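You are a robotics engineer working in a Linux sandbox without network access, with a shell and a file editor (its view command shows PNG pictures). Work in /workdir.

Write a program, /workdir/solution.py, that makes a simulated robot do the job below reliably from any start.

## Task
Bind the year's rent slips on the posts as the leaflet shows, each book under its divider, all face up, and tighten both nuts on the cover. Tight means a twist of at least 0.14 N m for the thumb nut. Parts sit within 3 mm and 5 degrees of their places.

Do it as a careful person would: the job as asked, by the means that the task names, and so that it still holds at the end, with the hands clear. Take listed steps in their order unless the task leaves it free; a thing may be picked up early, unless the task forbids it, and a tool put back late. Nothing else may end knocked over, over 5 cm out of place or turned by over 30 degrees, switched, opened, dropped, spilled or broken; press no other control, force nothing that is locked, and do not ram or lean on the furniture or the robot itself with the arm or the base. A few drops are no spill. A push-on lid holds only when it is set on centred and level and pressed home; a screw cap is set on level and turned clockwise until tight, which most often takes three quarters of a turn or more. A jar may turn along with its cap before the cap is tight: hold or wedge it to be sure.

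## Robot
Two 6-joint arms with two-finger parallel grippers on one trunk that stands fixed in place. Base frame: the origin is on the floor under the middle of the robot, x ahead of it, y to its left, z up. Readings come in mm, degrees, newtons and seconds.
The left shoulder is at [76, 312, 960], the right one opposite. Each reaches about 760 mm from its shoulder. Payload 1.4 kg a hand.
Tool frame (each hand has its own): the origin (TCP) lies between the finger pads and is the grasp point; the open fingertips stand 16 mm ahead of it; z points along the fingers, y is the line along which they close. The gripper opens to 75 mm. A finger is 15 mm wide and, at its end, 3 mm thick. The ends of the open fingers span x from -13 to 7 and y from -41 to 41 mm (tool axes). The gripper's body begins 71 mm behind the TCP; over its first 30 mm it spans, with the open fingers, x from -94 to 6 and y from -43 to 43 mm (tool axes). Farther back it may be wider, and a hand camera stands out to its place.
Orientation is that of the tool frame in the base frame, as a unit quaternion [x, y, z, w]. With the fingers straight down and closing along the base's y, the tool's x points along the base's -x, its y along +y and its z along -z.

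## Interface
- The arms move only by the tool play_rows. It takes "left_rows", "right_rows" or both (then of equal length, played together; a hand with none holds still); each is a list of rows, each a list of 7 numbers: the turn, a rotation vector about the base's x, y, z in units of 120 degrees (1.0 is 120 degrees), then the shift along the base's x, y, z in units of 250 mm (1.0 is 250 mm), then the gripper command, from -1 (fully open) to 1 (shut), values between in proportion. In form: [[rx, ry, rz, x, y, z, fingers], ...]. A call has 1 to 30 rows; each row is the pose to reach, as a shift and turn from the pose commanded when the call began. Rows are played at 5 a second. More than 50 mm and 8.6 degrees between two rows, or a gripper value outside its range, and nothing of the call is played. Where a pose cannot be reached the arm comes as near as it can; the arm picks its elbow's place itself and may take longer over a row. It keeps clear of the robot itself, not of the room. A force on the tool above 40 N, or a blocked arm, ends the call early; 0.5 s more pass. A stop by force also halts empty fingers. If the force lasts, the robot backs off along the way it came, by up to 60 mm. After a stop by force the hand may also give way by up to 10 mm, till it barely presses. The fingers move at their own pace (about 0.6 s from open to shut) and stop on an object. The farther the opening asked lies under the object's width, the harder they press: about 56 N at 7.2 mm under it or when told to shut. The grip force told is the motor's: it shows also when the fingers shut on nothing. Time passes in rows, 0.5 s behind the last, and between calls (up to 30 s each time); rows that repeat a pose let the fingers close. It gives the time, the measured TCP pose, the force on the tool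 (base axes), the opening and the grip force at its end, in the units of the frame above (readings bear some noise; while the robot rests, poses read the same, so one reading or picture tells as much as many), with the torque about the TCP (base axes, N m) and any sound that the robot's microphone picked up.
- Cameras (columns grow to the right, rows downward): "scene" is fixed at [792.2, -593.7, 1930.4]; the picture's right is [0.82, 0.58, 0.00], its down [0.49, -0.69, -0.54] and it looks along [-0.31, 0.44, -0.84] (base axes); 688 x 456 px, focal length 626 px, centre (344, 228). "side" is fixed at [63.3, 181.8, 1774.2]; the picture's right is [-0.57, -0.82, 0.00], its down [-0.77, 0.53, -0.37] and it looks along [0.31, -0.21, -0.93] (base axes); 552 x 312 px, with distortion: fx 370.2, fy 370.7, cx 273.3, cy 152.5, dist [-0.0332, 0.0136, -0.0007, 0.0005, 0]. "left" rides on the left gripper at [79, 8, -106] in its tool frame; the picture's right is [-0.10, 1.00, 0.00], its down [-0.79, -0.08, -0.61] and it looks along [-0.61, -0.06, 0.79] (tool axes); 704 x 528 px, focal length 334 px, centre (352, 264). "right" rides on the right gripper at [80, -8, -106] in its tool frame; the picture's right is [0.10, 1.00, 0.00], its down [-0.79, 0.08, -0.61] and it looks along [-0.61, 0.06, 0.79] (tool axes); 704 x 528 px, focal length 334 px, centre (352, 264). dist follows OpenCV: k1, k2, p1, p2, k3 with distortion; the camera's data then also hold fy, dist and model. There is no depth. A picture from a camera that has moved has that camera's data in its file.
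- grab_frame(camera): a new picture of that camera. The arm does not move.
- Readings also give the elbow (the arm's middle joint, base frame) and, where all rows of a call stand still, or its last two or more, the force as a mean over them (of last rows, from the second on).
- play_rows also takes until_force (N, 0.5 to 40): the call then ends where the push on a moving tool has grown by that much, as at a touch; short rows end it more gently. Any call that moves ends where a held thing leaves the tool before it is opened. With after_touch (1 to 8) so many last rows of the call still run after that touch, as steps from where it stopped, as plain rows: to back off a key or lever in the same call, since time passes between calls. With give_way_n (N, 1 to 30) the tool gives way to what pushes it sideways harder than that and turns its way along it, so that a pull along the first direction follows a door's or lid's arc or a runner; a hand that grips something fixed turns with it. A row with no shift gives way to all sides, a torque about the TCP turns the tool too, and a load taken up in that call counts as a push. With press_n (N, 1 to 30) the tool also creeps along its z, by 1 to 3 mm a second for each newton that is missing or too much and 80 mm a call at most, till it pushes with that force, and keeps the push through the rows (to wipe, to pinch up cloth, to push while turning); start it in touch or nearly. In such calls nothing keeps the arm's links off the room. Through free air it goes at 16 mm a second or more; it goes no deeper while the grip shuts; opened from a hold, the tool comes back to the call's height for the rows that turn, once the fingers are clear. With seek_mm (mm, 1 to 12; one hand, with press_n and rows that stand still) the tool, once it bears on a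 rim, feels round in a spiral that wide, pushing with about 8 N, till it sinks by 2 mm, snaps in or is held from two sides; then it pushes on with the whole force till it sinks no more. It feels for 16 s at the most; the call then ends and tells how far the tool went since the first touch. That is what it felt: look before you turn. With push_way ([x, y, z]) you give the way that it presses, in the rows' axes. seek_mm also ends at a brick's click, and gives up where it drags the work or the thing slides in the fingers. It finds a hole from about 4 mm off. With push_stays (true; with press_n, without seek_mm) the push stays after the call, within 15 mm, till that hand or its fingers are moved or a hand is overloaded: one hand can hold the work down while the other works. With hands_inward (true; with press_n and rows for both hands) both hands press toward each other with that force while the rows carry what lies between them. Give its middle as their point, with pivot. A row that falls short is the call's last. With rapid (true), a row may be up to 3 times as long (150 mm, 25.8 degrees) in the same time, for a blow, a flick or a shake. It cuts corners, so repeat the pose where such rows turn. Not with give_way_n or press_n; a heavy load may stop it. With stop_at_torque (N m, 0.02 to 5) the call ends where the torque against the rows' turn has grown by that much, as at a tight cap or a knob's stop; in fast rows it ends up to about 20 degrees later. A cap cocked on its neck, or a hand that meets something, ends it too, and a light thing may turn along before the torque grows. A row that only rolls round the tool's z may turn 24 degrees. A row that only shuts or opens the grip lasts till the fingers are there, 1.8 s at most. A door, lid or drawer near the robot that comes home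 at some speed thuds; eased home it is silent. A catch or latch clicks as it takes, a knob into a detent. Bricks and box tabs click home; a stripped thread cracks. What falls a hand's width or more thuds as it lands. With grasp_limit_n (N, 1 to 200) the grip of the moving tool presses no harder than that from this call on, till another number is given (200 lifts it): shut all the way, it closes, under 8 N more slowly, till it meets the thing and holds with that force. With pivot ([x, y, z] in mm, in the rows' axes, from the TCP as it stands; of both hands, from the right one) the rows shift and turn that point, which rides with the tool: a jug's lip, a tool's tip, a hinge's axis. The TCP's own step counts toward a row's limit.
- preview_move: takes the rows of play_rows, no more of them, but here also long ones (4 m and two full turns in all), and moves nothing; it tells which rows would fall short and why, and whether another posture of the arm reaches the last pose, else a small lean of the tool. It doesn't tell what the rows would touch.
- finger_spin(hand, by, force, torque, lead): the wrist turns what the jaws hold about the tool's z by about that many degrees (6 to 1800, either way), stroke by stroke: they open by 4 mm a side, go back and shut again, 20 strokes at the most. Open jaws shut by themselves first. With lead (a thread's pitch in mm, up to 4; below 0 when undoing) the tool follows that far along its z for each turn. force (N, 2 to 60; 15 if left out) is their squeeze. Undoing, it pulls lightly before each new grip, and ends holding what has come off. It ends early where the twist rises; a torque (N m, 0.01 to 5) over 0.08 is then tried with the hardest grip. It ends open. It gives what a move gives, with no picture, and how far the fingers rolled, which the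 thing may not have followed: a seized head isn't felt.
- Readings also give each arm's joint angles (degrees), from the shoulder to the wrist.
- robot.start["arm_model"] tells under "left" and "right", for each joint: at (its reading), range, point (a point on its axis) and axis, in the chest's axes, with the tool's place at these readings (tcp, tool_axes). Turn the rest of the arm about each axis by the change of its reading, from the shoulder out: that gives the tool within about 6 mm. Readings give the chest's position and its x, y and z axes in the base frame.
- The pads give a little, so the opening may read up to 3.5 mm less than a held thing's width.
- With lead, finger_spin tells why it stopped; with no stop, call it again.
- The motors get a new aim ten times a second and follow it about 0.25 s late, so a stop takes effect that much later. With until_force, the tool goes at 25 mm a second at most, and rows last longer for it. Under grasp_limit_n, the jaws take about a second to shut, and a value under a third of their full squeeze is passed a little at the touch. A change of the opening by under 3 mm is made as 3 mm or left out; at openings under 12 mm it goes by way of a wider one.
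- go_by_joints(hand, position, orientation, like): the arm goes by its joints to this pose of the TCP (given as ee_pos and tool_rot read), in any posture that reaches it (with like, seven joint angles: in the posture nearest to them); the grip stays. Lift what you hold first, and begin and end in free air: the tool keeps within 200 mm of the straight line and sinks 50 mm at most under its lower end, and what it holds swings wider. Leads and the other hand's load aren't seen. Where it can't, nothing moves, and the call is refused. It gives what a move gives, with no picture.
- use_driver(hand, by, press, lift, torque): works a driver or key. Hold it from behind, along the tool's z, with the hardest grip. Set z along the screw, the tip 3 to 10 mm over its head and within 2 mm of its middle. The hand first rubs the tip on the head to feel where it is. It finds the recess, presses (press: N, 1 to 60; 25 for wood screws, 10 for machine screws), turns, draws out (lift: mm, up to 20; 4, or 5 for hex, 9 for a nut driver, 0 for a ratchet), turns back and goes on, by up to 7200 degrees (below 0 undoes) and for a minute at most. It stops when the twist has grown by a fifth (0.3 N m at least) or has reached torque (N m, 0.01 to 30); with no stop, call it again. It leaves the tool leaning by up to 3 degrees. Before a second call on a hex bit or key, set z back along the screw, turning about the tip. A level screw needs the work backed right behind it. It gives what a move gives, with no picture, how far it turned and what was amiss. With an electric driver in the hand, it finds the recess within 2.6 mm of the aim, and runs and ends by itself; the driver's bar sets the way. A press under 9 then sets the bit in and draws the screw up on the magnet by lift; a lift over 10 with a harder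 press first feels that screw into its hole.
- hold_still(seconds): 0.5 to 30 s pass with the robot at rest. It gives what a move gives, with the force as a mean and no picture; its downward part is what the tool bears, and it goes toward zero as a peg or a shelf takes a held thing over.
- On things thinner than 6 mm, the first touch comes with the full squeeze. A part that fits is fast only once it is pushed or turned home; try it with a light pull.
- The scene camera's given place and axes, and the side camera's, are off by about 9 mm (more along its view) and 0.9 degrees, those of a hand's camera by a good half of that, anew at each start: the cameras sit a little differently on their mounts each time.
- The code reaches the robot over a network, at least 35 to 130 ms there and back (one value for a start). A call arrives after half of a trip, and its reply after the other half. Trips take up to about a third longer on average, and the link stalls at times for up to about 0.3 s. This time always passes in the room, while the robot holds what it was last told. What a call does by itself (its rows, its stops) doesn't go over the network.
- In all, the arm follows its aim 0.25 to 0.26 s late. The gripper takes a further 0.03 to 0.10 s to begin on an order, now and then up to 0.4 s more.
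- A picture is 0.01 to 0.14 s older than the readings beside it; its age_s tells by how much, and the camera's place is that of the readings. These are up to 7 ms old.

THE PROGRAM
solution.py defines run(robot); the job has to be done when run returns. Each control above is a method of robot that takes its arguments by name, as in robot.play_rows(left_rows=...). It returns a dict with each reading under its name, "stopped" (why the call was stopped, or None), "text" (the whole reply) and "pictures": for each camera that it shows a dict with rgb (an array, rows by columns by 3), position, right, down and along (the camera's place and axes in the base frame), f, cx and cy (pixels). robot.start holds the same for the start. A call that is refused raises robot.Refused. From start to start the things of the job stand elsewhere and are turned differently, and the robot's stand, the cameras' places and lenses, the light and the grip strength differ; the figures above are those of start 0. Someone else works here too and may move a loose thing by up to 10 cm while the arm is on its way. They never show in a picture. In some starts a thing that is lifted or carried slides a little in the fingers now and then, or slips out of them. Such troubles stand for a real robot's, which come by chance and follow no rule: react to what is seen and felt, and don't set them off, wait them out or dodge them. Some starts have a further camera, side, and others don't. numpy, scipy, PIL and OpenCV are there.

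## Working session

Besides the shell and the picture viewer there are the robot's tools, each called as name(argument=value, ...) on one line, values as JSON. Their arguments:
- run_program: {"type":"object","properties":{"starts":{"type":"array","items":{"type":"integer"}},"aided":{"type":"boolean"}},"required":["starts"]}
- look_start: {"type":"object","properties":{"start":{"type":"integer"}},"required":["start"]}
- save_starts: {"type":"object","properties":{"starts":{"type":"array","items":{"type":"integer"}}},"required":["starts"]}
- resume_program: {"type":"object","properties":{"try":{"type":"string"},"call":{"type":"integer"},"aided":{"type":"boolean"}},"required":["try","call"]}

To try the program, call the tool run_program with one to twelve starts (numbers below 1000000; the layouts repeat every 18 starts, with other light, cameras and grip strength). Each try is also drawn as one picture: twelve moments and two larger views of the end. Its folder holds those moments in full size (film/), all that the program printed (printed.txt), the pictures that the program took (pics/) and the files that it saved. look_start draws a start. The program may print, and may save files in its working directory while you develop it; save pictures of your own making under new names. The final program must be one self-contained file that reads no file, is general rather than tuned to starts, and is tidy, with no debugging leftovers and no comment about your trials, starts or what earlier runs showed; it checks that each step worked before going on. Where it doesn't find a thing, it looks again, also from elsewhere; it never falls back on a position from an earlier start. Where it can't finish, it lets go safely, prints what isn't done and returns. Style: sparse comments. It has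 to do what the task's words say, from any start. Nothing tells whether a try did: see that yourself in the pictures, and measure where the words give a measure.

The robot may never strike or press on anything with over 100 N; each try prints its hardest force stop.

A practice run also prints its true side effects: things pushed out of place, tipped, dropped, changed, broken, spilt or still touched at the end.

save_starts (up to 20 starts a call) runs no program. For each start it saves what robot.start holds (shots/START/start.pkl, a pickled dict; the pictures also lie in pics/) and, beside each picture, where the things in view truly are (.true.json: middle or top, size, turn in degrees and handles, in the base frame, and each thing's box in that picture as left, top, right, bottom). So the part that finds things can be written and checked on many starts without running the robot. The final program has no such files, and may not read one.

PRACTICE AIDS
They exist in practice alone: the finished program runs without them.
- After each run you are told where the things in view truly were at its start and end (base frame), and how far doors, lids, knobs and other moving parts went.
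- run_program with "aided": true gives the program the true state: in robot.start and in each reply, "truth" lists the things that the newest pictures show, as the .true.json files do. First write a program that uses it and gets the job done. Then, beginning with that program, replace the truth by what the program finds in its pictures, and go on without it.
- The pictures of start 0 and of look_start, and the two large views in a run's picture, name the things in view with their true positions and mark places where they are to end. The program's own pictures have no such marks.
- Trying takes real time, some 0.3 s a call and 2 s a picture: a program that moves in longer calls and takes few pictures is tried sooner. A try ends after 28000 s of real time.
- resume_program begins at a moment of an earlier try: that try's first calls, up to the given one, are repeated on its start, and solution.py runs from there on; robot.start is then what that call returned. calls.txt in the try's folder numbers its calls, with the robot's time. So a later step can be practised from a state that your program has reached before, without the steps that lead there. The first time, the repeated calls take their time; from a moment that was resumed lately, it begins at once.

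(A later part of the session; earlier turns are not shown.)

```bash
cd /workdir && sed -n 1,520p solution.py
```

```text
"""Binds the rent slips: stacks the books, the dividers and the cover on the posts and tightens both nuts."""
import contextlib
import functools
import itertools
import operator

import cv2
import numpy as np
from scipy.spatial.transform import Rotation as Rot

UP = np.array([0., 0., 1.])
first_item = operator.itemgetter(0)


def rot(v):
    return Rot.from_rotvec(np.asarray(v, float), degrees=True).as_matrix()


def rotvec(R):
    return Rot.from_matrix(R).as_rotvec(degrees=True)


def rz(a):
    return rot([0, 0, a])


def unit(v):
    return v / np.linalg.norm(v, axis=-1, keepdims=True)


def norm(v):
    return float(np.linalg.norm(v))


def wrap(a, period=360.):
    return (a + period / 2) % period - period / 2


def bearing(v):
    return float(np.degrees(np.arctan2(v[1], v[0])))


def angle(a, b):
    return float(np.degrees(np.arccos(np.clip(unit(a) @ unit(b), -1, 1))))


class Pose:
    """A rigid motion; millimetres and degrees throughout."""

    def __init__(self, p=(0, 0, 0), R=None):
        self.p = np.array(p, float)
        self.R = np.eye(3) if R is None else np.array(R, float)

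    def __matmul__(self, o):
        return Pose(self.p + self.R @ o.p, self.R @ o.R)

    def __call__(self, pts):
        return np.asarray(pts, float) @ self.R.T + self.p

    @property
    def inv(self):
        return Pose(-self.R.T @ self.p, self.R.T)

    @property
    def yaw(self):
        return float(np.degrees(np.arctan2(self.R[1, 0] - self.R[0, 1], self.R[0, 0] + self.R[1, 1])))

    @property
    def tilt(self):
        return angle(self.R[:, 2], UP)

    def shifted(self, d):
        return Pose(self.p + d, self.R)

    def turned(self, v, about=None):
        c = self.p if about is None else np.asarray(about, float)
        R = rot(v)
        return Pose(c + R @ (self.p - c), R @ self.R)

    def toward(self, o, s):
        return self.stepped(s * self.step_to(o))

    def step_to(self, o):
        return np.r_[o.p - self.p, rotvec(o.R @ self.R.T)]

    def stepped(self, step):
        return self.turned(step[3:]).shifted(step[:3])

    def gap(self, o):
        step = self.step_to(o)
        return norm(step[:3]), norm(step[3:])


# --- The arms ---

BAR_FRONT, BAR_TOP = 168., 870.
BULK = np.array([(100, y, -110) for y in (-22, 22)] +
                [(x, y, z) for x in (-94, 6) for y in (-45, 45) for z in (-71, -120, -166)])


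def bar_clearance(pose):
    """How far the hand's camera and the wrist stay from the robot's crossbar."""
    x, _, z = pose(BULK).T
    return np.maximum(x - BAR_FRONT, z - BAR_TOP).min()


class Chain:
    """One arm's kinematics: a turning base, three parallel joints and a two-axis wrist."""

    def __init__(self, start, hand):
        model = start['arm_model'][hand]
        used = [0, 1, 3, 4, 5, 6]
        at = np.array(model['at'])[used]
        self.limits = np.array(model['range'])[used]
        points = np.array(model['point'])[used] + start['chest position']
        axes = unit(np.array(model['axis'])[used])
        tool = Pose(np.add(model['tcp'], start['chest position']),
                    Rot.from_matrix(np.transpose(model['tool_axes'])).as_matrix())
        for j in range(5, -1, -1):
            back = Pose().turned(-at[j] * axes[j], points[j])
            points[j + 1:], axes[j + 1:], tool = back(points[j + 1:]), axes[j + 1:] @ back.R.T, back @ tool
        self.axes = axes.round()
        self.side = -self.axes[0, 2]
        self.base = points[0]
        self.shoulder = np.array([points[1, 0] - self.base[0], points[1, 2]])
        self.upper, self.fore = (points[2] - points[1])[[0, 2]], (points[3] - points[2])[[0, 2]]
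        self.link = points[4, 2] - points[3, 2]
        wrist = np.array([points[3, 0], self.base[1], points[4, 2]])
        points[4] = points[5] = wrist
        points[1:4, 1] = self.base[1]
        self.points, self.zero = points, Pose(tool.p, tool.R.round())
        self.wrist = self.zero.inv(wrist)

    def forward(self, q):
        pose = self.zero
        for j in range(5, -1, -1):
            pose = pose.turned(q[j] * self.axes[j], self.points[j])
        return pose

    def inverse(self, pose):
        """Joint angles for a pose, and by how many millimetres the arm could reach farther."""
        w = pose(self.wrist) - [*self.base[:2], 0]
        heading = bearing(w)
        R = rz(-heading) @ pose.R
        slope = np.arctan2(R[0, 2], R[2, 2]) % (2 * np.pi)
        swing = np.degrees(np.arccos(np.clip(-self.side * R[1, 2], -1, 1)))
        d = np.array([norm(w[:2]), w[2]]) - self.shoulder - self.link * np.array([np.sin(slope), np.cos(slope)])
        a, b, c = norm(self.upper), norm(self.fore), norm(d)
        bend = np.arccos(np.clip((c * c - a * a - b * b) / (2 * a * b), -1, 1))
        lift = np.arctan2(*d) - np.arctan2(b * np.sin(bend), a + b * np.cos(bend)) - np.arctan2(*self.upper)
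        elbow = bend - np.arctan2(*self.fore) + np.arctan2(*self.upper)
        rest = (rot([0, np.degrees(slope), 0]) @ rot(swing * self.axes[4])).T @ R @ self.zero.R.T
        roll = np.degrees(np.arctan2(rest[0, 2], rest[0, 0]))
        q = np.array([-self.side * heading, *np.degrees([lift, elbow, slope - lift - elbow]), swing, roll])
        return q, a + b - c


class Arm:
    """A chain whose joint readings and foot are a little off; by how much is learnt from one look per posture."""
    SPREAD = np.array([1., 1., 1., 2.5, 2.5, 2.5, 25., 25., 4.])
    NOISE = np.array([1.5, 1.5, 1.5, .3, .3, .3])

    def __init__(self, chain):
        self.chain, self.offsets, self.shift, self.looks = chain, np.zeros(6), np.zeros(3), []

    def forward(self, q):
        return self.chain.forward(q + self.offsets).shifted(self.shift)

    def inverse(self, pose):
        q, spare = self.chain.inverse(pose.shifted(-self.shift))
        return q - self.offsets, spare

    def slack(self, pose):
        """The least room left at a pose, in any joint or to the robot's crossbar; below zero it is out of reach."""
        q, spare = self.inverse(pose)
        room = np.minimum(q - self.chain.limits[:, 0], self.chain.limits[:, 1] - q)
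        clear = bar_clearance(pose.shifted(-self.shift))
        return min(room.min(), spare - 6., clear, bar_clearance(self.chain.forward(q)) if 0 < clear < 30 else clear)

    def learn(self, q, pose):
        expected = self.forward(q)
        J = np.column_stack([100 * expected.step_to(self.forward(q + .01 * e)) for e in np.eye(6)] + [np.eye(6, 3)])
        seen = expected.step_to(pose) + J @ np.r_[self.offsets, self.shift]
        self.looks = [look for look in self.looks if np.abs(look[0] - q).max() > 8]
        self.looks.append((q, J * self.SPREAD / self.NOISE[:, None], seen / self.NOISE))
        A, b = (np.concatenate([look[i] for look in self.looks]) for i in (1, 2))
        self.offsets, self.shift = np.split(self.SPREAD * np.linalg.solve(A.T @ A + np.eye(9), A.T @ b), [6])


# --- Fitting edges to pictures ---

WOOD = np.array([205., 165., 112.])
CLIPPED = 247
FLAT = np.array([1., 1., 0, 0, 0, .4])
# within how many pixels an edge is sought, round by round
NEAR, FAR = (14, 7, 3, 2), (24, 14, 7, 3, 2)

# hue, saturation and value ranges once the picture is balanced on the board's wood
SHADES = {
    'yellow': (39, 62, .52, 1.01, .40, 9),
    'green': (90, 160, .35, 1.01, .10, 9),
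    'blue': (203, 238, .33, 1.01, .12, 9),
    'red': (-18, 14, .42, 1.01, .18, 9),
    'dark': (-61, 301, 0, .42, 0, .50),
    'wood': (22, 40, .28, .64, .30, 9),
    'paper': (-61, 301, 0, .30, .66, 9),
    'brass': (24, 62, .62, 1.01, .10, 9),
    'finger': (-61, 301, 0, .55, 0, .40),
    'rib': (10, 42, .3, 1.01, .05, 9),
    'bore': (-61, 301, 0, 1.01, 0, 9),
}
# shades that are told by being darker than their surroundings: by what share, within how many pixels
DARKER = {'rib': (.82, 45), 'bore': (.7, 21)}


def wood_in(rgb):
    """The pixels that show wood, and their share of the picture."""
    few = np.ascontiguousarray(rgb[::3, ::3])
    H, S, V = cv2.split(cv2.cvtColor(few / 255, cv2.COLOR_RGB2HSV))
    wood = (H > 25) & (H < 41) & (S > .3) & (S < .57) & (V > .35)
    return few[wood], wood.mean()


def unclipped(rgb):
    """Gives overexposed wood its red and green back, going by its blue."""
    wood = wood_in(rgb * (rgb[..., :1] < CLIPPED))[0]
    r, g, b = np.median(wood[wood[:, 1] >= np.median(wood[:, 1])], 0) if len(wood) > 200 else WOOD
    R, G, B = cv2.split(rgb)
    G = np.maximum(G, .97 * g / b * B * (G > CLIPPED) * (B < 225))
    R = np.maximum(R, .99 * r / g * G * (R > CLIPPED) * (B < 225))
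    return np.dstack([R, G, B]).astype(np.float32)


class View:
    """A picture, balanced on the wood, with its lens and the pose that the robot gives for it."""

    def __init__(self, pic, gain=None):
        self.given = Pose(pic['position'], Rot.from_matrix(np.c_[pic['right'], pic['down'], pic['along']]).as_matrix())
        self.f = np.array([pic['f'], pic.get('fy', pic['f'])], float)
        self.c = np.array([pic['cx'], pic['cy']], float) - .5
        self.dist = pic.get('dist')
        raw = np.asarray(pic['rgb'], np.float32)
        self.h, self.w = raw.shape[:2]
        colours = unclipped(cv2.GaussianBlur(raw, (0, 0), .6))
        wood, share = wood_in(colours)
        if gain is None or share > .08:
            gain = np.float32(WOOD / np.median(wood, 0) if len(wood) > 50 else np.ones(3))
        self.gain, self.img = gain, raw * gain
        H, self.S, self.V = cv2.split(cv2.cvtColor(colours * gain / 255, cv2.COLOR_RGB2HSV))
        self.H = (H + 60) % 360 - 60
        self.hidden = np.zeros((self.h, self.w), np.float32)
        self.masks = {}

    def mask(self, shade):
        if shade not in self.masks:
            h0, h1, s0, s1, v0, v1 = SHADES[shade]
            m = (self.H > h0) & (self.H < h1) & (self.S >= s0) & (self.S < s1) & (self.V >= v0) & (self.V < v1)
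            if shade in DARKER:
                share, size = DARKER[shade]
                m &= self.V < share * cv2.morphologyEx(self.V, cv2.MORPH_CLOSE, np.ones((size, size)))
            if shade == 'brass':
                glint = (self.H > 44) & (self.S > .25) & (self.V > .8)
                dull = (self.H > 40) & (self.S > .33) & (self.V < .42)
                grazed = (self.H > 37.5) & (self.S > .54) & (self.V < .48)
                m |= (glint | dull | grazed) & (self.H < 70)
            self.masks[shade] = m.astype(np.float32)
        return self.masks[shade]

    def pixel(self, P):
        """Pixels of points given in the camera's frame."""
        x = P[..., :2] / np.maximum(P[..., 2:], 1.)
        if self.dist is not None:
            k1, k2, _, _, k3 = self.dist
            r2 = np.minimum((x * x).sum(-1, keepdims=True), 2.)
            x = x * (1 + r2 * (k1 + r2 * (k2 + r2 * k3)))
        return x * self.f + self.c

    def at(self, img, uv, outside=0.):
        uv = np.asarray(uv, np.float32)
        if not uv.size:
            return np.zeros(uv.shape[:-1] + img.shape[2:])
        flat = uv.reshape(len(uv), -1, 2)
        got = cv2.remap(img, flat, None, cv2.INTER_LINEAR, borderValue=(outside,) * 3)
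        return got.reshape(uv.shape[:-1] + img.shape[2:])

    def free(self, uv):
        return self.at(self.hidden, uv, 1.) < .01

    def hide(self, P, margin):
        """Marks the hull of points in the camera's frame as hidden."""
        hull = cv2.convexHull(np.clip(self.pixel(P), -3000, 3000).round().astype(np.int32))
        cv2.fillConvexPoly(self.hidden, hull, 1.)
        if margin:
            cv2.polylines(self.hidden, [hull], True, 1., 2 * margin)


class Edges:
    """Points on the border of a face of one shade, with the border's direction and outward normal."""

    def __init__(self, shade, P, T, N, drop=0.):
        self.shade, self.P, self.T, self.N = shade, P, T, N
        self.drop = np.broadcast_to(drop, len(P))

    @classmethod
    def line(cls, shade, a, b, drop=0., z=0., step=3., trim=1.5):
        a, b = np.r_[a, z], np.r_[b, z]
        t, length = unit(b - a), norm(b - a)
        s = np.linspace(trim, length - trim, max(2, int(length / step)))
        return cls(shade, a + s[:, None] * t, np.tile(t, (len(s), 1)), np.tile(np.cross(t, UP), (len(s), 1)), drop)

    @classmethod
    def box(cls, shade, x0, x1, y0, y1, drop=0., z=0., step=3.):
        c = [(x0, y0), (x1, y0), (x1, y1), (x0, y1)]
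        return [cls.line(shade, c[i], c[(i + 1) % 4], drop, z, step) for i in range(4)]

    @classmethod
    def ring(cls, shade, radius, n, z=0.):
        a = np.arange(n) * 2 * np.pi / n
        N = np.c_[np.cos(a), np.sin(a), 0 * a]
        return cls(shade, radius * N + z * UP, np.cross(UP, N), N)


class Body:
    """A thing's look: its edges, points inside its faces, and boxes that hide what lies behind it."""

    def __init__(self, edges, boxes=(), looks=()):
        self.shades = np.concatenate([[e.shade] * len(e.P) for e in edges])
        self.P, self.T, self.N, self.drop = (np.concatenate([getattr(e, k) for e in edges])
                                             for k in ('P', 'T', 'N', 'drop'))
        self.boxes, self.looks = np.array(boxes, float).reshape(-1, 2, 3), looks

    def outline(self, eye):
        """The edges as seen from eye: a side of the face's own shade moves its edge to the bottom."""
        sight = unit(eye - self.P)
        P = self.P - np.outer(self.drop * ((sight * self.N).sum(1) > 0), UP)
        steep = np.abs(sight[:, 2]) > .25
        return Edges(self.shades[steep], P[steep], self.T[steep], self.N[steep])

    def covers(self, eye, P, margin=1.2, before=.995):
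        d = P - eye
        d = np.where(np.abs(d) < 1e-9, 1e-9, d)
        hit = np.zeros(len(P), bool)
        for low, high in self.boxes:
            a, b = (low - [margin, margin, 0] - eye) / d, (high + [margin, margin, 0] - eye) / d
            near, far = np.minimum(a, b).max(1), np.maximum(a, b).min(1)
            hit |= (near < far) & (far > 0) & (near < before)
        return hit


class Thing:
    """A body at a pose that is known to about give millimetres; ways scales that along and about x, y, z."""

    def __init__(self, name, body, pose=None, give=8., ways=FLAT):
        self.name, self.body, self.pose, self.give, self.ways = name, body, pose, give, ways


class Sight:
    """The edge points of some bodies that a camera at a given pose should see."""

    def __init__(self, view, cam, bodies, poses, blockers=()):
        seen = [body.outline(pose.inv(cam.p)) for body, pose in zip(bodies, poses)]
        P = np.concatenate([pose(e.P) for e, pose in zip(seen, poses)])
        owner = np.concatenate([np.full(len(e.P), i) for i, e in enumerate(seen)])
        Q = cam.inv(P)
        ok = (Q[:, 2] > 20) & view.free(view.pixel(Q))
        for i, (body, pose) in enumerate([*zip(bodies, poses), *((t.body, t.pose) for t in blockers)]):
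            if len(body.boxes):
                ok[ok] = ~body.covers(pose.inv(cam.p), pose.inv(P[ok])) | (owner[ok] == i)
        self.T = np.concatenate([e.T @ pose.R.T for e, pose in zip(seen, poses)])[ok]
        self.N = np.concatenate([e.N @ pose.R.T for e, pose in zip(seen, poses)])[ok]
        self.shades = np.concatenate([e.shade for e in seen])[ok]
        self.view, self.P, self.owner = view, P[ok], owner[ok]

    def search(self, cam, reach):
        """Looks across each edge for the end of its shade; gives the spots, the normals and which were found."""
        view, to_cam = self.view, cam.inv
        uv = view.pixel(to_cam(self.P))
        t = unit(view.pixel(to_cam(self.P + .2 * self.T)) - uv + 1e-9)
        n = np.c_[t[:, 1], -t[:, 0]]
        n *= np.where((n * (view.pixel(to_cam(self.P + .2 * self.N)) - uv)).sum(1) < 0, -1, 1)[:, None]
        s = np.arange(-reach - 4, reach + 4.1, .5)
        line = uv[:, None] + s[None, :, None] * n[:, None]
        member = np.zeros(line.shape[:2], np.float32)
        for shade in set(self.shades):
            k = self.shades == shade
            member[k] = view.at(view.mask(shade), line[k])
        run = np.cumsum(member, 1)
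        i = np.arange(8, len(s) - 8)
        step = (2 * run[:, i] - run[:, i - 6] - run[:, i + 6]) / 6 - member[:, i] / 6
        if reach <= 3:
            step = np.maximum(step, .6 * (run[:, i - 2] - run[:, i - 6]) / 4 * (np.abs(s[i]) < .1))
        step = step * (view.at(view.hidden, line[:, i], 1.) < .01)
        best = (step - .25 * np.abs(s[i]) / reach).argmax(1)
        rows = np.arange(len(uv))
        found = step[rows, best] > .5
        colour = sum(view.at(view.img, line + k * t[:, None]) for k in (-1, 0, 1)) / 3
        slope = np.zeros(line.shape[:2])
        slope[:, 1:-1] = np.linalg.norm(colour[:, 2:] - colour[:, :-2], axis=2)
        near = i[best][:, None] + np.arange(-3, 4)
        peak = near[rows, (slope[rows[:, None], near] * np.array([.6, .8, .95, 1, .95, .8, .6])).argmax(1)]
        near = peak[:, None] + np.arange(-2, 3)
        w = slope[rows[:, None], near]
        w = np.maximum(w - .5 * w.max(1, keepdims=True), 0) + 1e-6
        spot = uv + n * ((w * s[near]).sum(1) / w.sum(1))[:, None]
        return spot, n, found & (slope[rows, peak] > 6)


class Fit:
    """Fits a camera and things to the edges in a picture.

    spread, and each row of give, tell how far the camera and that thing may be off along and about x, y, z.
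    """

    def __init__(self, view, cam, things, give=0., spread=0., blockers=(), reaches=NEAR):
        lever = Pose([0, 0, 150.])
        first = [t.pose for t in things] + [cam @ lever]
        sigma = np.zeros((len(first), 6))
        sigma[:-1], sigma[-1] = give, spread
        x = np.zeros_like(sigma)
        poses, self.cam, doubt = first, cam, sigma
        self.good, self.owner, self.points = np.zeros(0, bool), np.zeros(0, int), np.zeros((0, 3))
        for reach in reaches:
            sight = Sight(view, self.cam, [t.body for t in things], poses[:-1], blockers)
            if len(sight.P) < 8:
                break
            spot, n, found = sight.search(self.cam, reach)
            own, rows = sight.owner, np.arange(len(spot))
            origin, turn = np.array([p.p for p in poses]), np.array([p.R for p in poses])
            local = np.einsum('nji,nj->ni', turn[own], sight.P - origin[own])
            for scale in [*np.geomspace(reach + 1, max(reach / 2.5, 1.), 4), None]:
                origin, turn = np.array([p.p for p in poses]), np.array([p.R for p in poses])
                P = origin[own] + np.einsum('nij,nj->ni', turn[own], local)
                Q = self.cam.inv(P)
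                miss = ((view.pixel(Q) - spot) * n).sum(1)
                if scale is None:
                    break
                nf = n * view.f / Q[:, 2:]
                pull = np.c_[nf, -(nf * Q[:, :2]).sum(1) / Q[:, 2]] @ self.cam.R.T
                J = np.zeros((len(P), *sigma.shape))
                J[rows, own] = np.c_[pull, np.radians(np.cross(P - origin[own], pull))]
                J[:, -1] = -np.c_[pull, np.radians(np.cross(P - origin[-1], pull))]
                J = (J * sigma).reshape(len(P), -1)
                w = found * np.maximum(1 - (miss / scale) ** 2, 0) ** 2 / (.5 * scale) ** 2
                cover = np.linalg.inv(J.T @ (J * w[:, None]) + np.eye(x.size))
                x -= (cover @ (J.T @ (w * miss) + x.ravel())).reshape(x.shape)
                poses = [p.stepped(d) for p, d in zip(first, x * sigma)]
                self.cam = poses[-1] @ lever.inv
            doubt = np.sqrt(np.diag(cover)).reshape(x.shape) * sigma
            self.good, self.owner, self.points = found & (np.abs(miss) < 1.), own, P
        self.things, self.poses, self.doubts = things, dict(zip(things, poses)), dict(zip(things, doubt))
        self.doubt = doubt[-1]
        self.count = int(self.good.sum())
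        self.share = self.count / max(len(self.good), 1)

    def support(self, thing):
        """How many of a thing's edge points were found, and what share of those in sight that is."""
        hits = self.good[self.owner == self.things.index(thing)]
        return int(hits.sum()), hits.sum() / max(len(hits), 1)

    def denies(self, thing):
        """Whether a thing should show in the picture, and does not."""
        return (self.owner == self.things.index(thing)).sum() > 20 and self.support(thing)[1] < .42


def sweep(view, cam, things, span):
    """Pans and tilts the camera by up to span degrees to where the things' faces best match their shades."""
    grid = np.arange(-span, span + .1, .75)
    turns = np.array([(a, b, 0) for a in grid for b in grid])
    Rs = Rot.from_rotvec(turns, degrees=True).as_matrix()
    score = np.zeros(len(turns))
    for thing in things:
        for shade, P, weight in thing.body.looks:
            Q = cam.inv(thing.pose(P))
            Q = Q[Q[:, 2] > 20]
            if len(Q):
                uv = view.pixel(Q @ Rs)
                score += weight * ((view.at(view.mask(shade), uv) - .5) * view.free(uv)).sum(1) / len(P)
    return Pose(cam.p, cam.R @ Rs[(score - .0003 * (turns ** 2).sum(1)).argmax()])


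# --- The parts ---

TABLE_Z, BOARD_Z, RAISE, BASE_THICK = 730., 745., 8., 6.
POST_HEIGHT, POST_SHOULDER = 59., 47.
HALF = np.array([27., 63.])
HOLES = np.array([[16., -40, 0], [16., 40, 0]])
THICK = {'book': 8., 'divider': 3., 'cover': 5.}
COLOURS = ('yellow', 'green', 'blue', 'red')
LABELS = {'book': (-22.3, 4.3, -56., 56.), 'cover': (-19.3, 3.3, -35., 35.)}


def grid(x0, x1, y0, y1, step=6.):
    xs, ys = (np.linspace(a, b, max(2, int((b - a) / step) + 1)) for a, b in ((x0, x1), (y0, y1)))
    return np.array([(x, y, 0) for x in xs for y in ys])


def block(x, y, a, b, low, high):
    return (x - a, y - b, low), (x + a, y + b, high)


def fence(x, y):
    return np.concatenate([e.P for e in Edges.box(None, -x, x, -y, y, step=8.)])


def cutout(shade, x0, x1, y0, y1):
    return [Edges(shade, e.P, e.T, -e.N) for e in Edges.box(shade, x0, x1, y0, y1, z=.35)]


class Plate(Thing):
    """A book, a divider or the cover; its frame lies in the middle of its top, the holes toward +x."""
    width, opening, squeeze = 54., 68., 35.
    leeway = np.array([5., 4.])
    askew, level = np.array([1., 1., .7, .7, .7, .4]), FLAT
    attitudes = [rotvec(rot(slant) @ rz(turn)) for turn in (0, 180)
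                 for slant in ((0, 0, 0), (40, 0, 0), (-40, 0, 0), (0, 25, 0), (0, -25, 0))]

    def __init__(self, kind, shade):
        self.kind, self.shade, self.thick, self.pressed = kind, shade, THICK[kind], 0
        x, y = HALF
        edges = Edges.box(shade, -x, x, -y, y, self.thick)
```

```bash
cd /workdir && sed -n 520,1185p solution.py
```

```text
        edges = Edges.box(shade, -x, x, -y, y, self.thick)
        face = grid(3 - x, x - 3, 3 - y, y - 3)
        looks = [('wood', fence(x + 12, y + 16), .25), (shade, fence(x + 6, y + 6), -.15)]
        if kind == 'divider':
            a, end = -x + x / 2 * COLOURS.index(shade), edges[0]
            beside = (end.P[:, 0] < a - 1.5) | (end.P[:, 0] > a + x / 2 + 1.5)
            edges[0] = Edges(shade, end.P[beside], end.T[beside], end.N[beside], self.thick)
            edges.append(Edges.line(shade, (a, -y - 10), (a + x / 2, -y - 10), self.thick))
            looks += [(shade, face, .85), ('paper', face, -.3), (shade, grid(a + 4, a + 10, -y - 7, -y - 3), .05)]
        else:
            x0, x1, y0, y1 = LABELS[kind]
            label = grid(x0 + 2, x1 - 2, y0 + 2, y1 - 2)
            rest = face[(face[:, 0] > x1 + 2) | (np.abs(face[:, 1]) > y1 + 4)]
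            looks += [(shade, rest, .55), ('paper', label, .35), (shade, label, -.2)]
            edges += cutout(shade, *LABELS[kind])
        if kind == 'book':
            for i in (0, 2, 3):
                edges[i].drop = np.full(len(edges[i].P), .7)
        ends = (-y - 10 * (kind == 'divider'), y)
        self.corners = np.array([(a, b, c) for a in (-x, x) for b in ends for c in (0, -self.thick)])
        self.middle = -self.thick / 2 * UP
        rim = Edges.ring(shade, 3.5, 24)
        self.close_up = Body(edges + [Edges(shade, hole + rim.P, rim.T, -rim.N) for hole in HOLES])
        body = Body(edges, [block(0, 0, x, y, -self.thick, 0)], looks)
        super().__init__(kind if kind == 'cover' else f'{shade} {kind}', body)

    def likeness(self, view, cam, pose):
        """How well the holes suit a pose, against the one turned halfway round."""
        holes, across = (view.at(view.mask(self.shade), view.pixel(cam.inv(pose(P)))).mean() for P in (HOLES, -HOLES))
        return 1 + .1 * (across - holes) * (self.kind == 'divider')


class Disc(Body):
    """A nut's look from any side: its outline, and the end of its bore that faces the eye."""

    def outline(self, eye):
        rays = unit(self.P - eye)
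        across = np.linalg.svd(rays.mean(0)[None])[2][1:]
        P = self.P[cv2.convexHull(np.float32(100 * rays @ across.T), returnPoints=False).ravel()]
        steep = unit(eye)[2]
        radius, z = (3.1, 0) if steep > 0 else (3.6, -Nut.thick)
        bore = Edges.ring('bore', radius, 16 * (abs(steep) > .35), z)
        return Edges(np.array(['brass'] * len(P) + ['bore'] * len(bore.P)), np.r_[P, bore.P],
                     np.r_[unit(np.roll(P, 1, 0) - np.roll(P, -1, 0)), bore.T], np.r_[unit(P - Nut.middle), bore.N])


class Nut(Thing):
    """A thumb nut: a knurled disc on a collar; its frame lies in the middle of its top."""
    thick, disc = 12., 9.
    middle = -disc / 2 * UP
    width, opening, squeeze = 21.6, 36., 25.
    leeway = np.array([2.5, 4.])
    askew = np.array([1., 1., .7, 1.5, 1.5, 1.5])
    level = np.array([1., 1., 0, 0, 0, 0])
    attitudes = [(0, 0, 0), (180, 0, 0)] + [rz(a) @ [tilt, 0, 0] for tilt in (45, 90, 135) for a in range(0, 360, 45)]

    def __init__(self):
        r = self.width / 2
        rings = [Edges.ring('brass', radius, 48, z) for radius, z in ((r, 0), (r + .02, -3), (r + .02, -6), (r, -9))]
        rings.append(Edges.ring('brass', 7.4, 24, -self.thick))
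        face = np.concatenate([Edges.ring(None, radius, 12).P for radius in (6, 8.5)])
        looks = [('brass', face, 1.), ('brass', Edges.ring(None, 20, 24).P, -1.)]
        body = Disc(rings, [block(0, 0, 10, 10, -self.thick, 0)], looks)
        self.close_up, self.corners, self.tight = body, body.P[::4], False
        super().__init__('nut', body, ways=self.level)

    def likeness(self, view, cam, pose):
        """How well the face that shows suits a pose: the top is plain, the other side has the collar's step."""
        steep = unit(pose.inv(cam.p))[2]
        if abs(steep) < .35:
            return .9
        spokes = np.stack([Edges.ring(None, r, 24, -self.disc * (steep < 0)).P for r in np.linspace(5.4, 9, 9)], 1)
        shine = view.at(view.img, view.pixel(cam.inv(pose(spokes))))[..., :2].mean(2)
        stepped = np.clip((np.median(np.ptp(shine, axis=1) / (shine.mean(1) + 20)) - .06) / .08, 0, 1)
        return 1 - .6 * (stepped if steep > 0 else 1 - stepped)


def binder_body():
    """The base with its posts, and the cleats that hold it."""
    edges = Edges.box('dark', -29, 29, -65, 65, BASE_THICK - .6) + cutout('dark', 8.7, 23, -55, 55)
    boxes = [block(0, 0, 29, 65, -BASE_THICK, 0)] + [block(x, y, 2.5, 2.5, 0, POST_HEIGHT) for x, y, _ in HOLES]
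    cleats = [(x, y, 5.9, 9.9) for x in (-35.4, 35.4) for y in (-45, 45)] + [(0, y, 11.9, 5.9) for y in (-71.4, 71.4)]
    for x, y, a, b in cleats:
        outward = [x, y * (x == 0), 0]
        edges += [e for e in Edges.box('rib', x - a, x + a, y - b, y + b, 5, -1, 2.5) if e.N[0] @ outward >= 0]
        boxes.append(block(x, y, a, b, -BASE_THICK, -1))
    looks = [('dark', grid(-26, 5, -62, 62), .65), ('paper', grid(-20, 0, -30, 30), -.5),
             ('wood', fence(50, 86), .25), ('wood', grid(-26, 26, -62, 62), -.4), ('wood', fence(35, 71), .1)]
    return Body(edges, boxes, looks)


def board_body():
    """The board with its end rails and pegs."""
    depth = BOARD_Z - TABLE_Z
    edges = [Edges.line('wood', (160 * s, -320 * s), (160 * s, 320 * s), depth, step=6) for s in (1, -1)]
    boxes = [block(0, 0, 158.5, 330, -depth, -.3)] + [block(0, y, 160, 4, 0, 8) for y in (-326, 326)]
    return Body(edges, boxes + [block(110, y, 2, 2, 0, 7) for y in (-45, -85)])


def rest_body():
    """The two ribs that a plate lies on."""
    return Body([e for y in (-53, 53) for e in Edges.box('rib', -23, 23, y - 4, y + 4, RAISE - 1.1, -.75)],
                [block(0, y, 22, 3, -RAISE, -.3) for y in (-53, 53)],
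                [('rib', np.concatenate([grid(-20, 20, y - 2, y + 2) for y in (-53, 53)]) - 3 * UP, .5)])


class Plan:
    """A picture laid flat on a level plane."""
    CORNER, STEP, SIZE = np.array([120., -620.]), 3., (230, 400)

    def __init__(self, view, cam, z):
        i, j = np.indices(self.SIZE)
        self.points = np.dstack([self.CORNER[0] + self.STEP * i, self.CORNER[1] + self.STEP * j, z + 0 * i])
        Q = cam.inv(self.points)
        self.view, self.uv = view, np.where(Q[..., 2:] > 20, view.pixel(Q), -9.)

    def mask(self, shade):
        return self.view.at(self.view.mask(shade) * (1 - self.view.hidden), self.uv)

    def best(self, body, yaws, area):
        """How well a body's looks match within an area (about 1 at best), and at what pose."""
        masks = {shade: self.mask(shade) for shade, _, _ in body.looks}
        top, half = (-np.inf, None), 36
        for yaw in yaws:
            kernels = {shade: np.zeros((2 * half + 1,) * 2, np.float32) for shade in masks}
            for shade, P, weight in body.looks:
                i, j, _ = (P @ rz(yaw).T / self.STEP + half).round().astype(int).T
                np.add.at(kernels[shade], (i, j), weight / len(P))
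            score = sum(cv2.filter2D(masks[s], -1, kernels[s], borderType=cv2.BORDER_CONSTANT) for s in masks)
            score = np.where(area, cv2.GaussianBlur(score, (0, 0), .8), -9)
            if score.max() > top[0]:
                top = float(score.max()), Pose(self.points.reshape(-1, 3)[score.argmax()], rz(yaw))
        return top


# --- Moving a hand ---

DOWN = np.diag([-1., 1., -1.])
OPEN = 75.
FRICTION = np.array([.3, .9, .5, .35, .42, .33])
TIPS = np.array([(-7.5, 0, 15.3), (7, 0, 16.3)])
FINGER = np.array([(-46.7, .36, -41.9), (-19.4, .15, -1.6), (-5.05, 0, 14.5), (5.64, .74, 16), (6.43, 2.66, 16),
                   (6.95, 7.72, -14), (7, 10.94, -21), (7.3, 23.6, -52)])
KNUCKLE = [(7.5, 0, -16), (7.5, 8, -16), (-30, 0, -16)]
FINGER_HULLS = (KNUCKLE + [(7, 0, 16), (7, 3, 16), (-5, 0, 14.5)],
                KNUCKLE + [(7.5, 24, -54), (7.5, 24, -70), (6, 0, -70), (-70, 0, -70)])
PALM = [(6, -42, -64), (6, 42, -64), (-10, -50, -100), (-10, 50, -100)]


class Mishap(Exception):
    """A step went wrong and may be tried again."""


def facing(yaw, pitch=0.):
    return rz(yaw) @ DOWN @ rot([0, pitch, 0])


@functools.cache
def gripper_points(gap):
    """Points on the underside of the fingers, the palm and the camera."""
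    heights, rears, thicks = np.transpose([(-45, -58, 21), (-30, -45, 15), (-16, -35, 8.5), (-2, -24, 5.5),
                                           (7, -16, 4), (15.3, -7.5, 3), (16.3, 7, 3)])
    fingers = [(x, side * (gap / 2 + y), z) for z in (*np.linspace(-45, 15.3, 18), 16.3) for side in (-1, 1)
               for x in np.linspace(np.interp(z, heights, rears), 7, 4) for y in (0, np.interp(z, heights, thicks))]
    camera = [(x, y, z) for x, z in ((62, -104), (74, -92), (89, -97), (98, -112)) for y in range(-24, 25, 8)]
    wide = max(gap / 2 + 25, 43)
    palm, slides = grid(-94, 6, -wide, wide, 12) - 68 * UP, grid(-97, -85, -wide, wide) - 55 * UP
    return np.concatenate([fingers, palm, slides, camera])


def fingers_body(gap):
    P, T, N = [], [], []
    for side in (-1, 1):
        line = (FINGER + [0, gap / 2, 0]) * [1, side, 1]
        for i, n in ((0, 10), (1, 8), (3, 2), (4, 12), (6, 10)):
            P += [line[i] + s * (line[i + 1] - line[i]) for s in (np.arange(n) + .5) / n]
            T += [unit(line[i + 1] - line[i])] * n
            N += [[.7, 0, .7] if i == 3 else [0, side * np.sign(i - 3), 0]] * n
    return Body([Edges('finger', np.array(P), np.array(T), np.array(N, float))])


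class Hand:
    """An arm with its gripper and camera. Poses are true ones: the readings, corrected by the latest look."""

    def __init__(self, robot, name):
        self.robot, self.name, self.chain = robot, name, Chain(robot.start, name)
        self.arm = Arm(self.chain)
        self.note(robot.start)
        self.aim, self.opening, self.error = self.read, OPEN, np.zeros(6)
        self.mount = self.nominal = self.read.inv @ View(robot.start['pictures'][name]).given
        self.calibrated, self.load, self.held, self.gain, self.failed = False, None, None, None, []

    def note(self, reply):
        self.read = Pose(reply[self.name + '_ee_pos'], Rot.from_quat(reply[self.name + '_tool_rot']).as_matrix())
        self.gap, self.reply = reply[self.name + '_finger_gap'], reply

    @property
    def q(self):
        return self.chain.inverse(self.read)[0]

    @property
    def pose(self):
        return self.arm.forward(self.q).stepped(self.error)

    @property
    def camera(self):
        return self.pose @ self.mount

    def joints(self, pose):
        return self.arm.inverse(pose.stepped(-self.error))[0]

    def slack(self, pose):
        return self.arm.slack(pose)

    def heading(self, point):
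        return bearing(point[:2] - self.chain.base[:2])

    def within_reach(self, pose, margin=3.):
        """The pose, drawn toward the arm's foot or away from the crossbar as far as needed."""
        inward = unit(np.r_[self.chain.base[:2] - pose.p[:2], 0])
        tries = (pose.shifted(d * way) for d in range(0, 200, 4) for way in (inward, np.array([1., 0, 0])))
        return next((p for p in tries if self.slack(p) >= margin), pose)

    def play(self, aims, **options):
        """Plays commanded poses; tells whether all of them were played."""
        command = float(np.clip(1 - 2 * self.opening / OPEN, -1, 1))
        for i in range(0, len(aims), 30):
            rows = [[*map(float, rotvec(a.R @ self.aim.R.T) / 120), *map(float, (a.p - self.aim.p) / 250), command]
                    for a in aims[i:i + 30]]
            self.note(self.robot.play_rows(**{self.name + '_rows': rows}, **options))
            short = self.reply['stopped'] or 'out of reach' in self.reply['text']
            self.aim = self.read if short else aims[i:i + 30][-1]
            if self.load is not None and self.gap < self.load.width - 12:
                raise Mishap(f'the {self.load.name} slipped out of the fingers')
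            if short:
                return False
        return True

    def run(self, qs, **options):
        """Plays commanded joint angles, with rows put in between where a step is too long."""
        aims, last, pace = [], self.aim, 3 if options.get('rapid') else 1
        for q in qs:
            q = np.clip(q, self.chain.limits[:, 0] + .3, self.chain.limits[:, 1] - .3)
            pose = self.chain.forward(q)
            far, turn = last.gap(pose)
            n = int(max(far / 46, turn / 8) / pace) + 1
            aims += [last.toward(pose, (i + 1) / n) for i in range(n)]
            last = pose
        return self.play(aims, **options)

    def follow(self, qs, **options):
        """Moves through joint angles, leading each joint by its friction."""
        last, aims = self.q, []
        lead = np.clip(self.chain.inverse(self.aim)[0] - last, -FRICTION, FRICTION)
        for q in qs:
            lead = np.clip(lead + 5 * (q - last), -FRICTION, FRICTION)
            aims.append(q + lead)
            last = q
        return self.run(aims, **options)

    def glide(self, *goals, step=20., **options):
        """Moves in straight lines, easing into the last goal."""
        poses, last = [], self.pose
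        for goal in goals:
            far, turn = last.gap(goal)
            n = int(max(far / step, turn / 6)) + 1
            poses += [last.toward(goal, (i + 1) / n) for i in range(n)]
            last = goal
        poses[-1:] = [(poses[-2] if len(poses) > 1 else self.pose).toward(last, s) for s in (.6, .9, 1.)]
        return self.follow([self.joints(p) for p in poses], **options)

    def travel(self, goal, floor):
        """Goes by joints, with the fingers above the height floor on the way."""
        qs, self.error = [self.q], np.zeros(6)
        for pose in (self.pose, goal):
            if pose.p[2] < floor - 5:
                qs.append(self.joints(self.within_reach(Pose([*pose.p[:2], floor], pose.R))))
        qs.append(self.joints(goal))
        path = []
        for a, b in zip(qs, qs[1:]):
            dense = np.linspace(a, b, 9)
            poses = [self.chain.forward(q) for q in dense]
            far, turn = 8 * np.max([p.gap(o) for p, o in zip(poses, poses[1:])], 0)
            path += list(np.linspace(a, b, int(max(far / 36, turn / 7)) + 2)[1:])
        before = path[-2] if len(path) > 1 else qs[0]
        if self.follow(path[:-1] + [before + s * (path[-1] - before) for s in (.6, .9, 1.)]):
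            self.check_aim()

    def check_aim(self):
        """In free air the arm rests within its friction of the aim; if not, the aim is set anew."""
        if (np.abs(self.chain.inverse(self.aim)[0] - self.q) > 1.5 * FRICTION + .6).any():
            self.aim = self.read
            self.note(self.robot.go_by_joints(hand=self.name, position=self.read.p.tolist(),
                                              orientation=Rot.from_matrix(self.read.R).as_quat().tolist(),
                                              like=self.reply[self.name + '_joint angles']))

    def rise(self, height):
< truncated lines 298-352 >
... self.mount.inv
        if sure:
            self.arm.learn(self.q, tool)
        self.error = self.arm.forward(self.q).step_to(tool)


# --- Keeping track of the table ---

CLEAR = BOARD_Z + BASE_THICK + POST_HEIGHT + 42
BOARD = Pose([-8, 0, -BASE_THICK])
LEAFLET_X = 175.
# how far a camera may be off along and about x, y, z
SPREADS = {
    'fixed': (9, 9, 9, .9, .9, .9),
    'unknown': (25, 25, 10, 5, 5, 4),
    'rough': (6, 6, 5, 1.2, 1.2, 1.2),
    'known': (3, 3, 3, .5, .5, .5),
}


class Unfinished(Exception):
    """The job cannot go on."""


class Desk:
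    """What is known of the board and the things on it, kept up to date from the pictures."""

    def __init__(self, robot):
        self.robot = robot
        self.hands = [Hand(robot, name) for name in ('left', 'right')]
        self.cameras = [name for name in ('scene', 'side') if name in robot.start['pictures']]
        self.working = None
        self.forget()

    def forget(self):
        self.plates = [Plate(kind, c) for c in COLOURS for kind in ('book', 'divider')] + [Plate('cover', 'dark')]
        self.nuts = [Nut(), Nut()]
        self.binder = Thing('binder', binder_body())
        self.board = Thing('board', board_body(), ways=np.array([1., 0, 0, 0, 0, .2]))
        self.rests, self.stack = [], []
        for hand in self.hands:
            hand.arm = Arm(hand.chain)

    @property
    def missing(self):
        return [t for t in (self.binder, *self.plates, *self.nuts) if t.pose is None]

    @property
    def things(self):
        loads = [hand.load for hand in self.hands]
        return [t for t in (self.binder, self.board, *self.plates, *self.nuts, *self.rests)
                if t.pose is not None and t not in loads]

    @property
    def free_rests(self):
        lying = [t.pose.p for t in self.things if t in self.plates and t not in self.stack]
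        return [r for r in self.rests if all((np.abs(r.pose.inv(p)[:2]) > 2 * HALF - 4).any() for p in lying)]

    @property
    def marks(self):
        unseen = set(self.stack[:-1] + self.rests) - set(self.free_rests)
        return [t for t in self.things if t not in unseen]

    def blocked(self, P, *without):
        """Whether any of these points lies in or under something."""
        if P[:, 2].min() < TABLE_Z + .3:
            return True
        eye = P.mean(0) + 1e4 * UP
        for thing in self.things:
            if thing not in without and (thing is self.board or norm(thing.pose.p[:2] - eye[:2]) < 220):
                if thing.body.covers(thing.pose.inv(eye), thing.pose.inv(P), 2., 1.).any():
                    return True
        return False

    def screened(self, thing, eye):
        """What share of a thing other things hide from an eye."""
        P, others = thing.pose(thing.corners) + UP, [t for t in self.things if t is not thing]
        return np.any([t.body.covers(t.pose.inv(eye), t.pose.inv(P), 4.) for t in others], 0).mean()

    def use(self, hand):
        """Moves the other hand out of the way."""
        if self.working not in (None, hand):
            self.park(self.working)
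        self.working = hand

    def park(self, hand):
        hand.travel(Pose(hand.arm.shift + [260, np.sign(hand.chain.base[1]) * 460, 950], DOWN), CLEAR + 20)
        if self.working is hand:
            self.working = None

    def picture(self, camera):
        return View(self.robot.grab_frame(camera=camera)['pictures'][camera])

    def spot(self, view, cam, thing, yaws=range(-180, 180, 10), near=None):
        """How well, and where, a thing shows best in a view if it lies flat, on the board or on the stack."""
        nut, hidden, found = thing in self.nuts, view.hidden, []
        thick = BASE_THICK if thing is self.binder else thing.thick
        for under in (None, *self.stack[-1:]):
            view.hidden = hidden.copy()
            for other in self.things if nut else ():
                if other is not thing and (other in self.nuts or other in self.plates and not under):
                    view.hide(cam.inv(other.pose(other.corners)), 2)
            top = thick + (under.pose.p[2] if under else BOARD_Z + RAISE * (thing in self.plates))
            plan = Plan(view, cam, top - 4 * nut)
            if under:
                area = (np.abs(self.binder.pose.inv(plan.points)[..., :2]) < HALF).all(2)
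            else:
                area = self.board.pose is None or self.board.pose.inv(plan.points)[..., 0] < LEAFLET_X
            if near is not None:
                area = area & (np.linalg.norm((plan.points - near)[..., :2], axis=2) < 50)
            score, pose = plan.best(thing.body, [0] if nut else yaws, area)
            found.append((score * (1.15 if under else 1), pose.shifted(4 * nut * UP)))
        view.hidden = hidden
        return max(found, key=first_item)

    def overview(self, view, cam):
        """Adds the things that are still missing and show well in a view."""
        found = {}
        for thing in (t for t in self.missing if t not in self.nuts):
            score, pose = self.spot(view, cam, thing, range(-8, 9, 4))
            if score > .7:
                thing.pose, found[thing] = pose, score
            if self.binder.pose is None:
                return
            self.board.pose = self.binder.pose @ BOARD
        marks, reach = self.marks, max(int(10 * view.f[0] / (cam.p[2] - BOARD_Z)), 5)
        fit = Fit(view, cam, marks, [t.ways * t.give for t in marks], SPREADS['fixed'], reaches=(reach, 4, 3, 2))
        for thing, score in found.items():
            enough = .5 if thing is self.binder else np.interp(score, (.8, 1), (.7, .2))
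            thing.pose = fit.poses[thing] if fit.support(thing)[1] > enough else None
            if self.binder.pose is None:
                return self.forget()
            if thing is self.binder:
                thing.give, self.board.pose = 0., thing.pose @ BOARD
            elif thing.pose is not None:
                bed = Pose(thing.pose.p - thing.thick * UP, self.binder.pose.R)
                self.rests.append(Thing('rest', rest_body(), bed, 4.))
        # a corner of a yellow plate could pass for a nut
        if all(plate.pose is not None for plate in self.plates if plate.shade == 'yellow'):
            for nut in (t for t in self.missing if t in self.nuts):
                score, pose = self.spot(view, fit.cam, nut)
                nut.pose = pose if score > .45 else None

    def weigh_load(self, hand, view):
        """Finds how the load sits in the hand, and hides it in the view."""
        plate = hand.load in self.plates
        give = (3, 3, 3, 5, 5, 3) if plate else (1.5, 1.5, .5, .7, .7, 0)
        fits = []
        for along in (0, -3, 3) if plate else (0,):
            load = Thing('load', hand.load.close_up, hand.pose @ hand.held @ Pose([0, along, 0]))
            for reaches in ((3, 2, 2), (7, 3, 2), (24, 12, 6, 3, 2)):
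                if not fits or fits[-1].share < (1 if plate else .85):
                    fits.append(Fit(view, hand.camera, [load], give, reaches=reaches))
        fit = max(fits, key=lambda f: f.count)
        if fit.share > .5:
            hand.held = hand.pose.inv @ fit.poses[fit.things[0]]
        view.hide((hand.mount.inv @ hand.held)(hand.load.corners), 4)

    def track_camera(self, hand, gives):
        """Fits a hand's camera to its picture, near where the arm is thought to be and then farther from there."""
        view, marks, known = hand.view, self.marks, len(hand.arm.looks) > 2
        expected = hand.arm.forward(hand.q).stepped(hand.error / 2) @ hand.mount
        best = None
        for span in (0, 2, 5):
            cam = sweep(view, expected, marks, span) if span else expected
            spread = SPREADS['known' if known and not span else 'rough']
            fit = Fit(view, cam, marks, gives, spread, self.stack[:-1], FAR if span else NEAR)
            far, turn = expected.gap(fit.cam)
            if (not known or far < 20 and turn < 3) and (best is None or fit.count > best.count):
                best = fit
            if best and best.share > .7:
                break
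        return best if best and best.count > 40 and best.share > .5 else None

    def find_camera(self, hand, gives):
        """Fits a hand's camera to its picture from many guesses, as if the arm's place were unknown."""
        view, marks, fits = hand.view, self.marks, []
        cam = hand.arm.forward(hand.q) @ hand.mount
        for span, step in ((12, 30), (6, 12)):
            for way in ((0, 0, 0), (0, 1, 0), (0, -1, 0), (1, 0, 0), (-1, 0, 0)):
                guess = sweep(view, cam.shifted(step * np.array(way)), marks, span)
                fits.append(Fit(view, guess, marks, np.minimum(gives, 2), SPREADS['unknown'], self.stack[:-1], FAR))
            cam = max(fits, key=lambda fit: fit.count).cam
        return Fit(view, cam, marks, gives, SPREADS['rough'], self.stack[:-1])

    def observe(self, hand, loose=()):
        """Looks with a hand's camera: finds how its load sits, where the hand truly is, and where loose things lie."""
        hand.view = hand.look()
        if hand.load is not None:
            self.weigh_load(hand, hand.view)
        marks = self.marks
        gives = [t.ways * (max(t.give, 6.) if t in loose else t.give) for t in marks]
        fit = self.track_camera(hand, gives) if hand.arm.looks else None
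        anew = fit is None
        if anew:
            fit = self.find_camera(hand, gives)
            if fit.count < 300 or fit.share < (.75 if hand.arm.looks else .6):
                return None
            hand.arm.looks = []
        hand.correct(fit.cam, anew or fit.count > 300 and fit.share > .75)
        for thing in marks:
            count, share = fit.support(thing)
            free = thing.ways > 0
            give = (fit.doubts[thing][free] / thing.ways[free]).max() + .0012 * norm(thing.pose.p - fit.cam.p)
            better = give < .8 * thing.give and thing.pose.gap(fit.poses[thing])[0] < thing.give + 6
            if count > 15 and share > .5 and (thing in loose or better and fit.share > .7):
                thing.pose, thing.give = fit.poses[thing], give
        return fit

    def visit(self, point, height=150.):
        """Brings a hand's camera over a point; gives the hand, which has not looked yet."""
        options = []
        for hand in self.hands:
            for pitch in (10, -5, -20):
                for turn in (-80, -40, 0, 40, 80):
                    wanted = Pose([*point[:2], BOARD_Z + height], facing(hand.heading(point) + turn, pitch))
                    pose = hand.within_reach(wanted, 6)
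                    if hand.slack(pose) > 3:
                        effort = norm(pose.p - wanted.p) + .6 * abs(pitch - 10) + 15 * (hand is not self.working)
                        options.append((effort + .1 * pose.gap(hand.pose)[1], hand, pose))
        if not options:
            return None
        _, hand, pose = min(options, key=first_item)
        self.use(hand)
        hand.opening = OPEN
        hand.travel(pose, CLEAR + 20)
        return hand

    def first_sights(self):
        """Views of the table while nothing on it is known."""
        for camera in self.cameras:
            for view in (View(self.robot.start['pictures'][camera]), self.picture(camera)):
                yield view, view.given
        for y in (0, -150, 150):
            if hand := self.visit(np.array([450., y]), 220):
                yield hand.look(), hand.camera

    def confirm(self, hand, yaw):
        """Finds a hand's true place over the binder; tells whether the binder shows where it is thought to be."""
        self.use(hand)
        hand.travel(hand.within_reach(self.binder.pose @ Pose([0, 0, 150], facing(yaw)), 12), CLEAR + 20)
        self.observe(hand)
        fit = self.observe(hand)
        if not fit or fit.support(self.binder)[1] < .65:
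            return False
        for other in self.hands:
            other.arm.shift = other.arm.shift if other.arm.looks else hand.arm.shift
        self.overview(hand.view, hand.camera)
        return True

    def survey(self):
        """Finds the binder and the parts, and each hand's true place."""
        for hand in self.hands:
            self.park(hand)
        for view, cam in self.first_sights():
            self.forget()
            self.overview(view, cam)
            if self.binder.pose is not None and sum(map(self.confirm, self.hands[::-1], (90, -90))):
                break
        else:
            raise Unfinished('the binder was not found')
        sights = self.sights()
        while self.missing and (sight := next(sights, None)):
            self.overview(*sight)

    def inspect(self, hand, thing, guess):
        """Works out from a hand's last picture how a thing near the pose guess lies, at whatever slant."""
        view, cam, best = hand.view, hand.camera, (0, None)
        for turn in thing.attitudes:
            trial = Thing(thing.name, thing.body, guess @ Pose().turned(turn, thing.middle))
            fit = Fit(view, cam, [trial], 15 * thing.askew, reaches=(*FAR, 2))
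            score = fit.count * fit.share * thing.likeness(view, cam, fit.poses[trial])
            if fit.share > .55 and score > best[0]:
                best = score, fit.poses[trial]
        if best[0] > 28:
            thing.pose, thing.give, thing.ways = best[1], 3., thing.askew
        return best[0] > 28

    def sights(self):
        """Views of the table from one place after another."""
        if self.working is not None:
            self.observe(self.working)
            yield self.working.view, self.working.camera
        for camera in self.cameras:
            if self.working is not None:
                self.park(self.working)
            view, marks = self.picture(camera), self.marks
            yield view, Fit(view, sweep(view, view.given, marks, 3), marks, 0, SPREADS['fixed'], reaches=(7, 3, 2)).cam
        for x, y in ((0, 0), (-100, -200), (100, -200), (100, 200), (-100, 200), (-180, 0), (0, -380), (0, 380)):
            hand = self.visit(self.board.pose([x, y, 0]), 230)
            if hand:
                self.observe(hand)
                yield hand.view, hand.camera

    def guesses(self, thing, last):
        if last is not None:
            yield last
        for view, cam in self.sights():
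            score, guess = self.spot(view, cam, thing)
            if score > .35:
                yield guess

    def locate(self, thing):
        """Finds from close by how a thing lies, where it was last seen or wherever else it shows."""
        last, thing.pose = thing.pose, None
        for guess in self.guesses(thing, last):
            if hand := self.visit(guess.p, 110):
                self.observe(hand)
                score, guess = self.spot(hand.view, hand.camera, thing, near=guess.p)
                if score > .3 and self.inspect(hand, thing, guess):
                    return
        raise Unfinished(f'the {thing.name} was not found')


# --- Taking and placing ---
```

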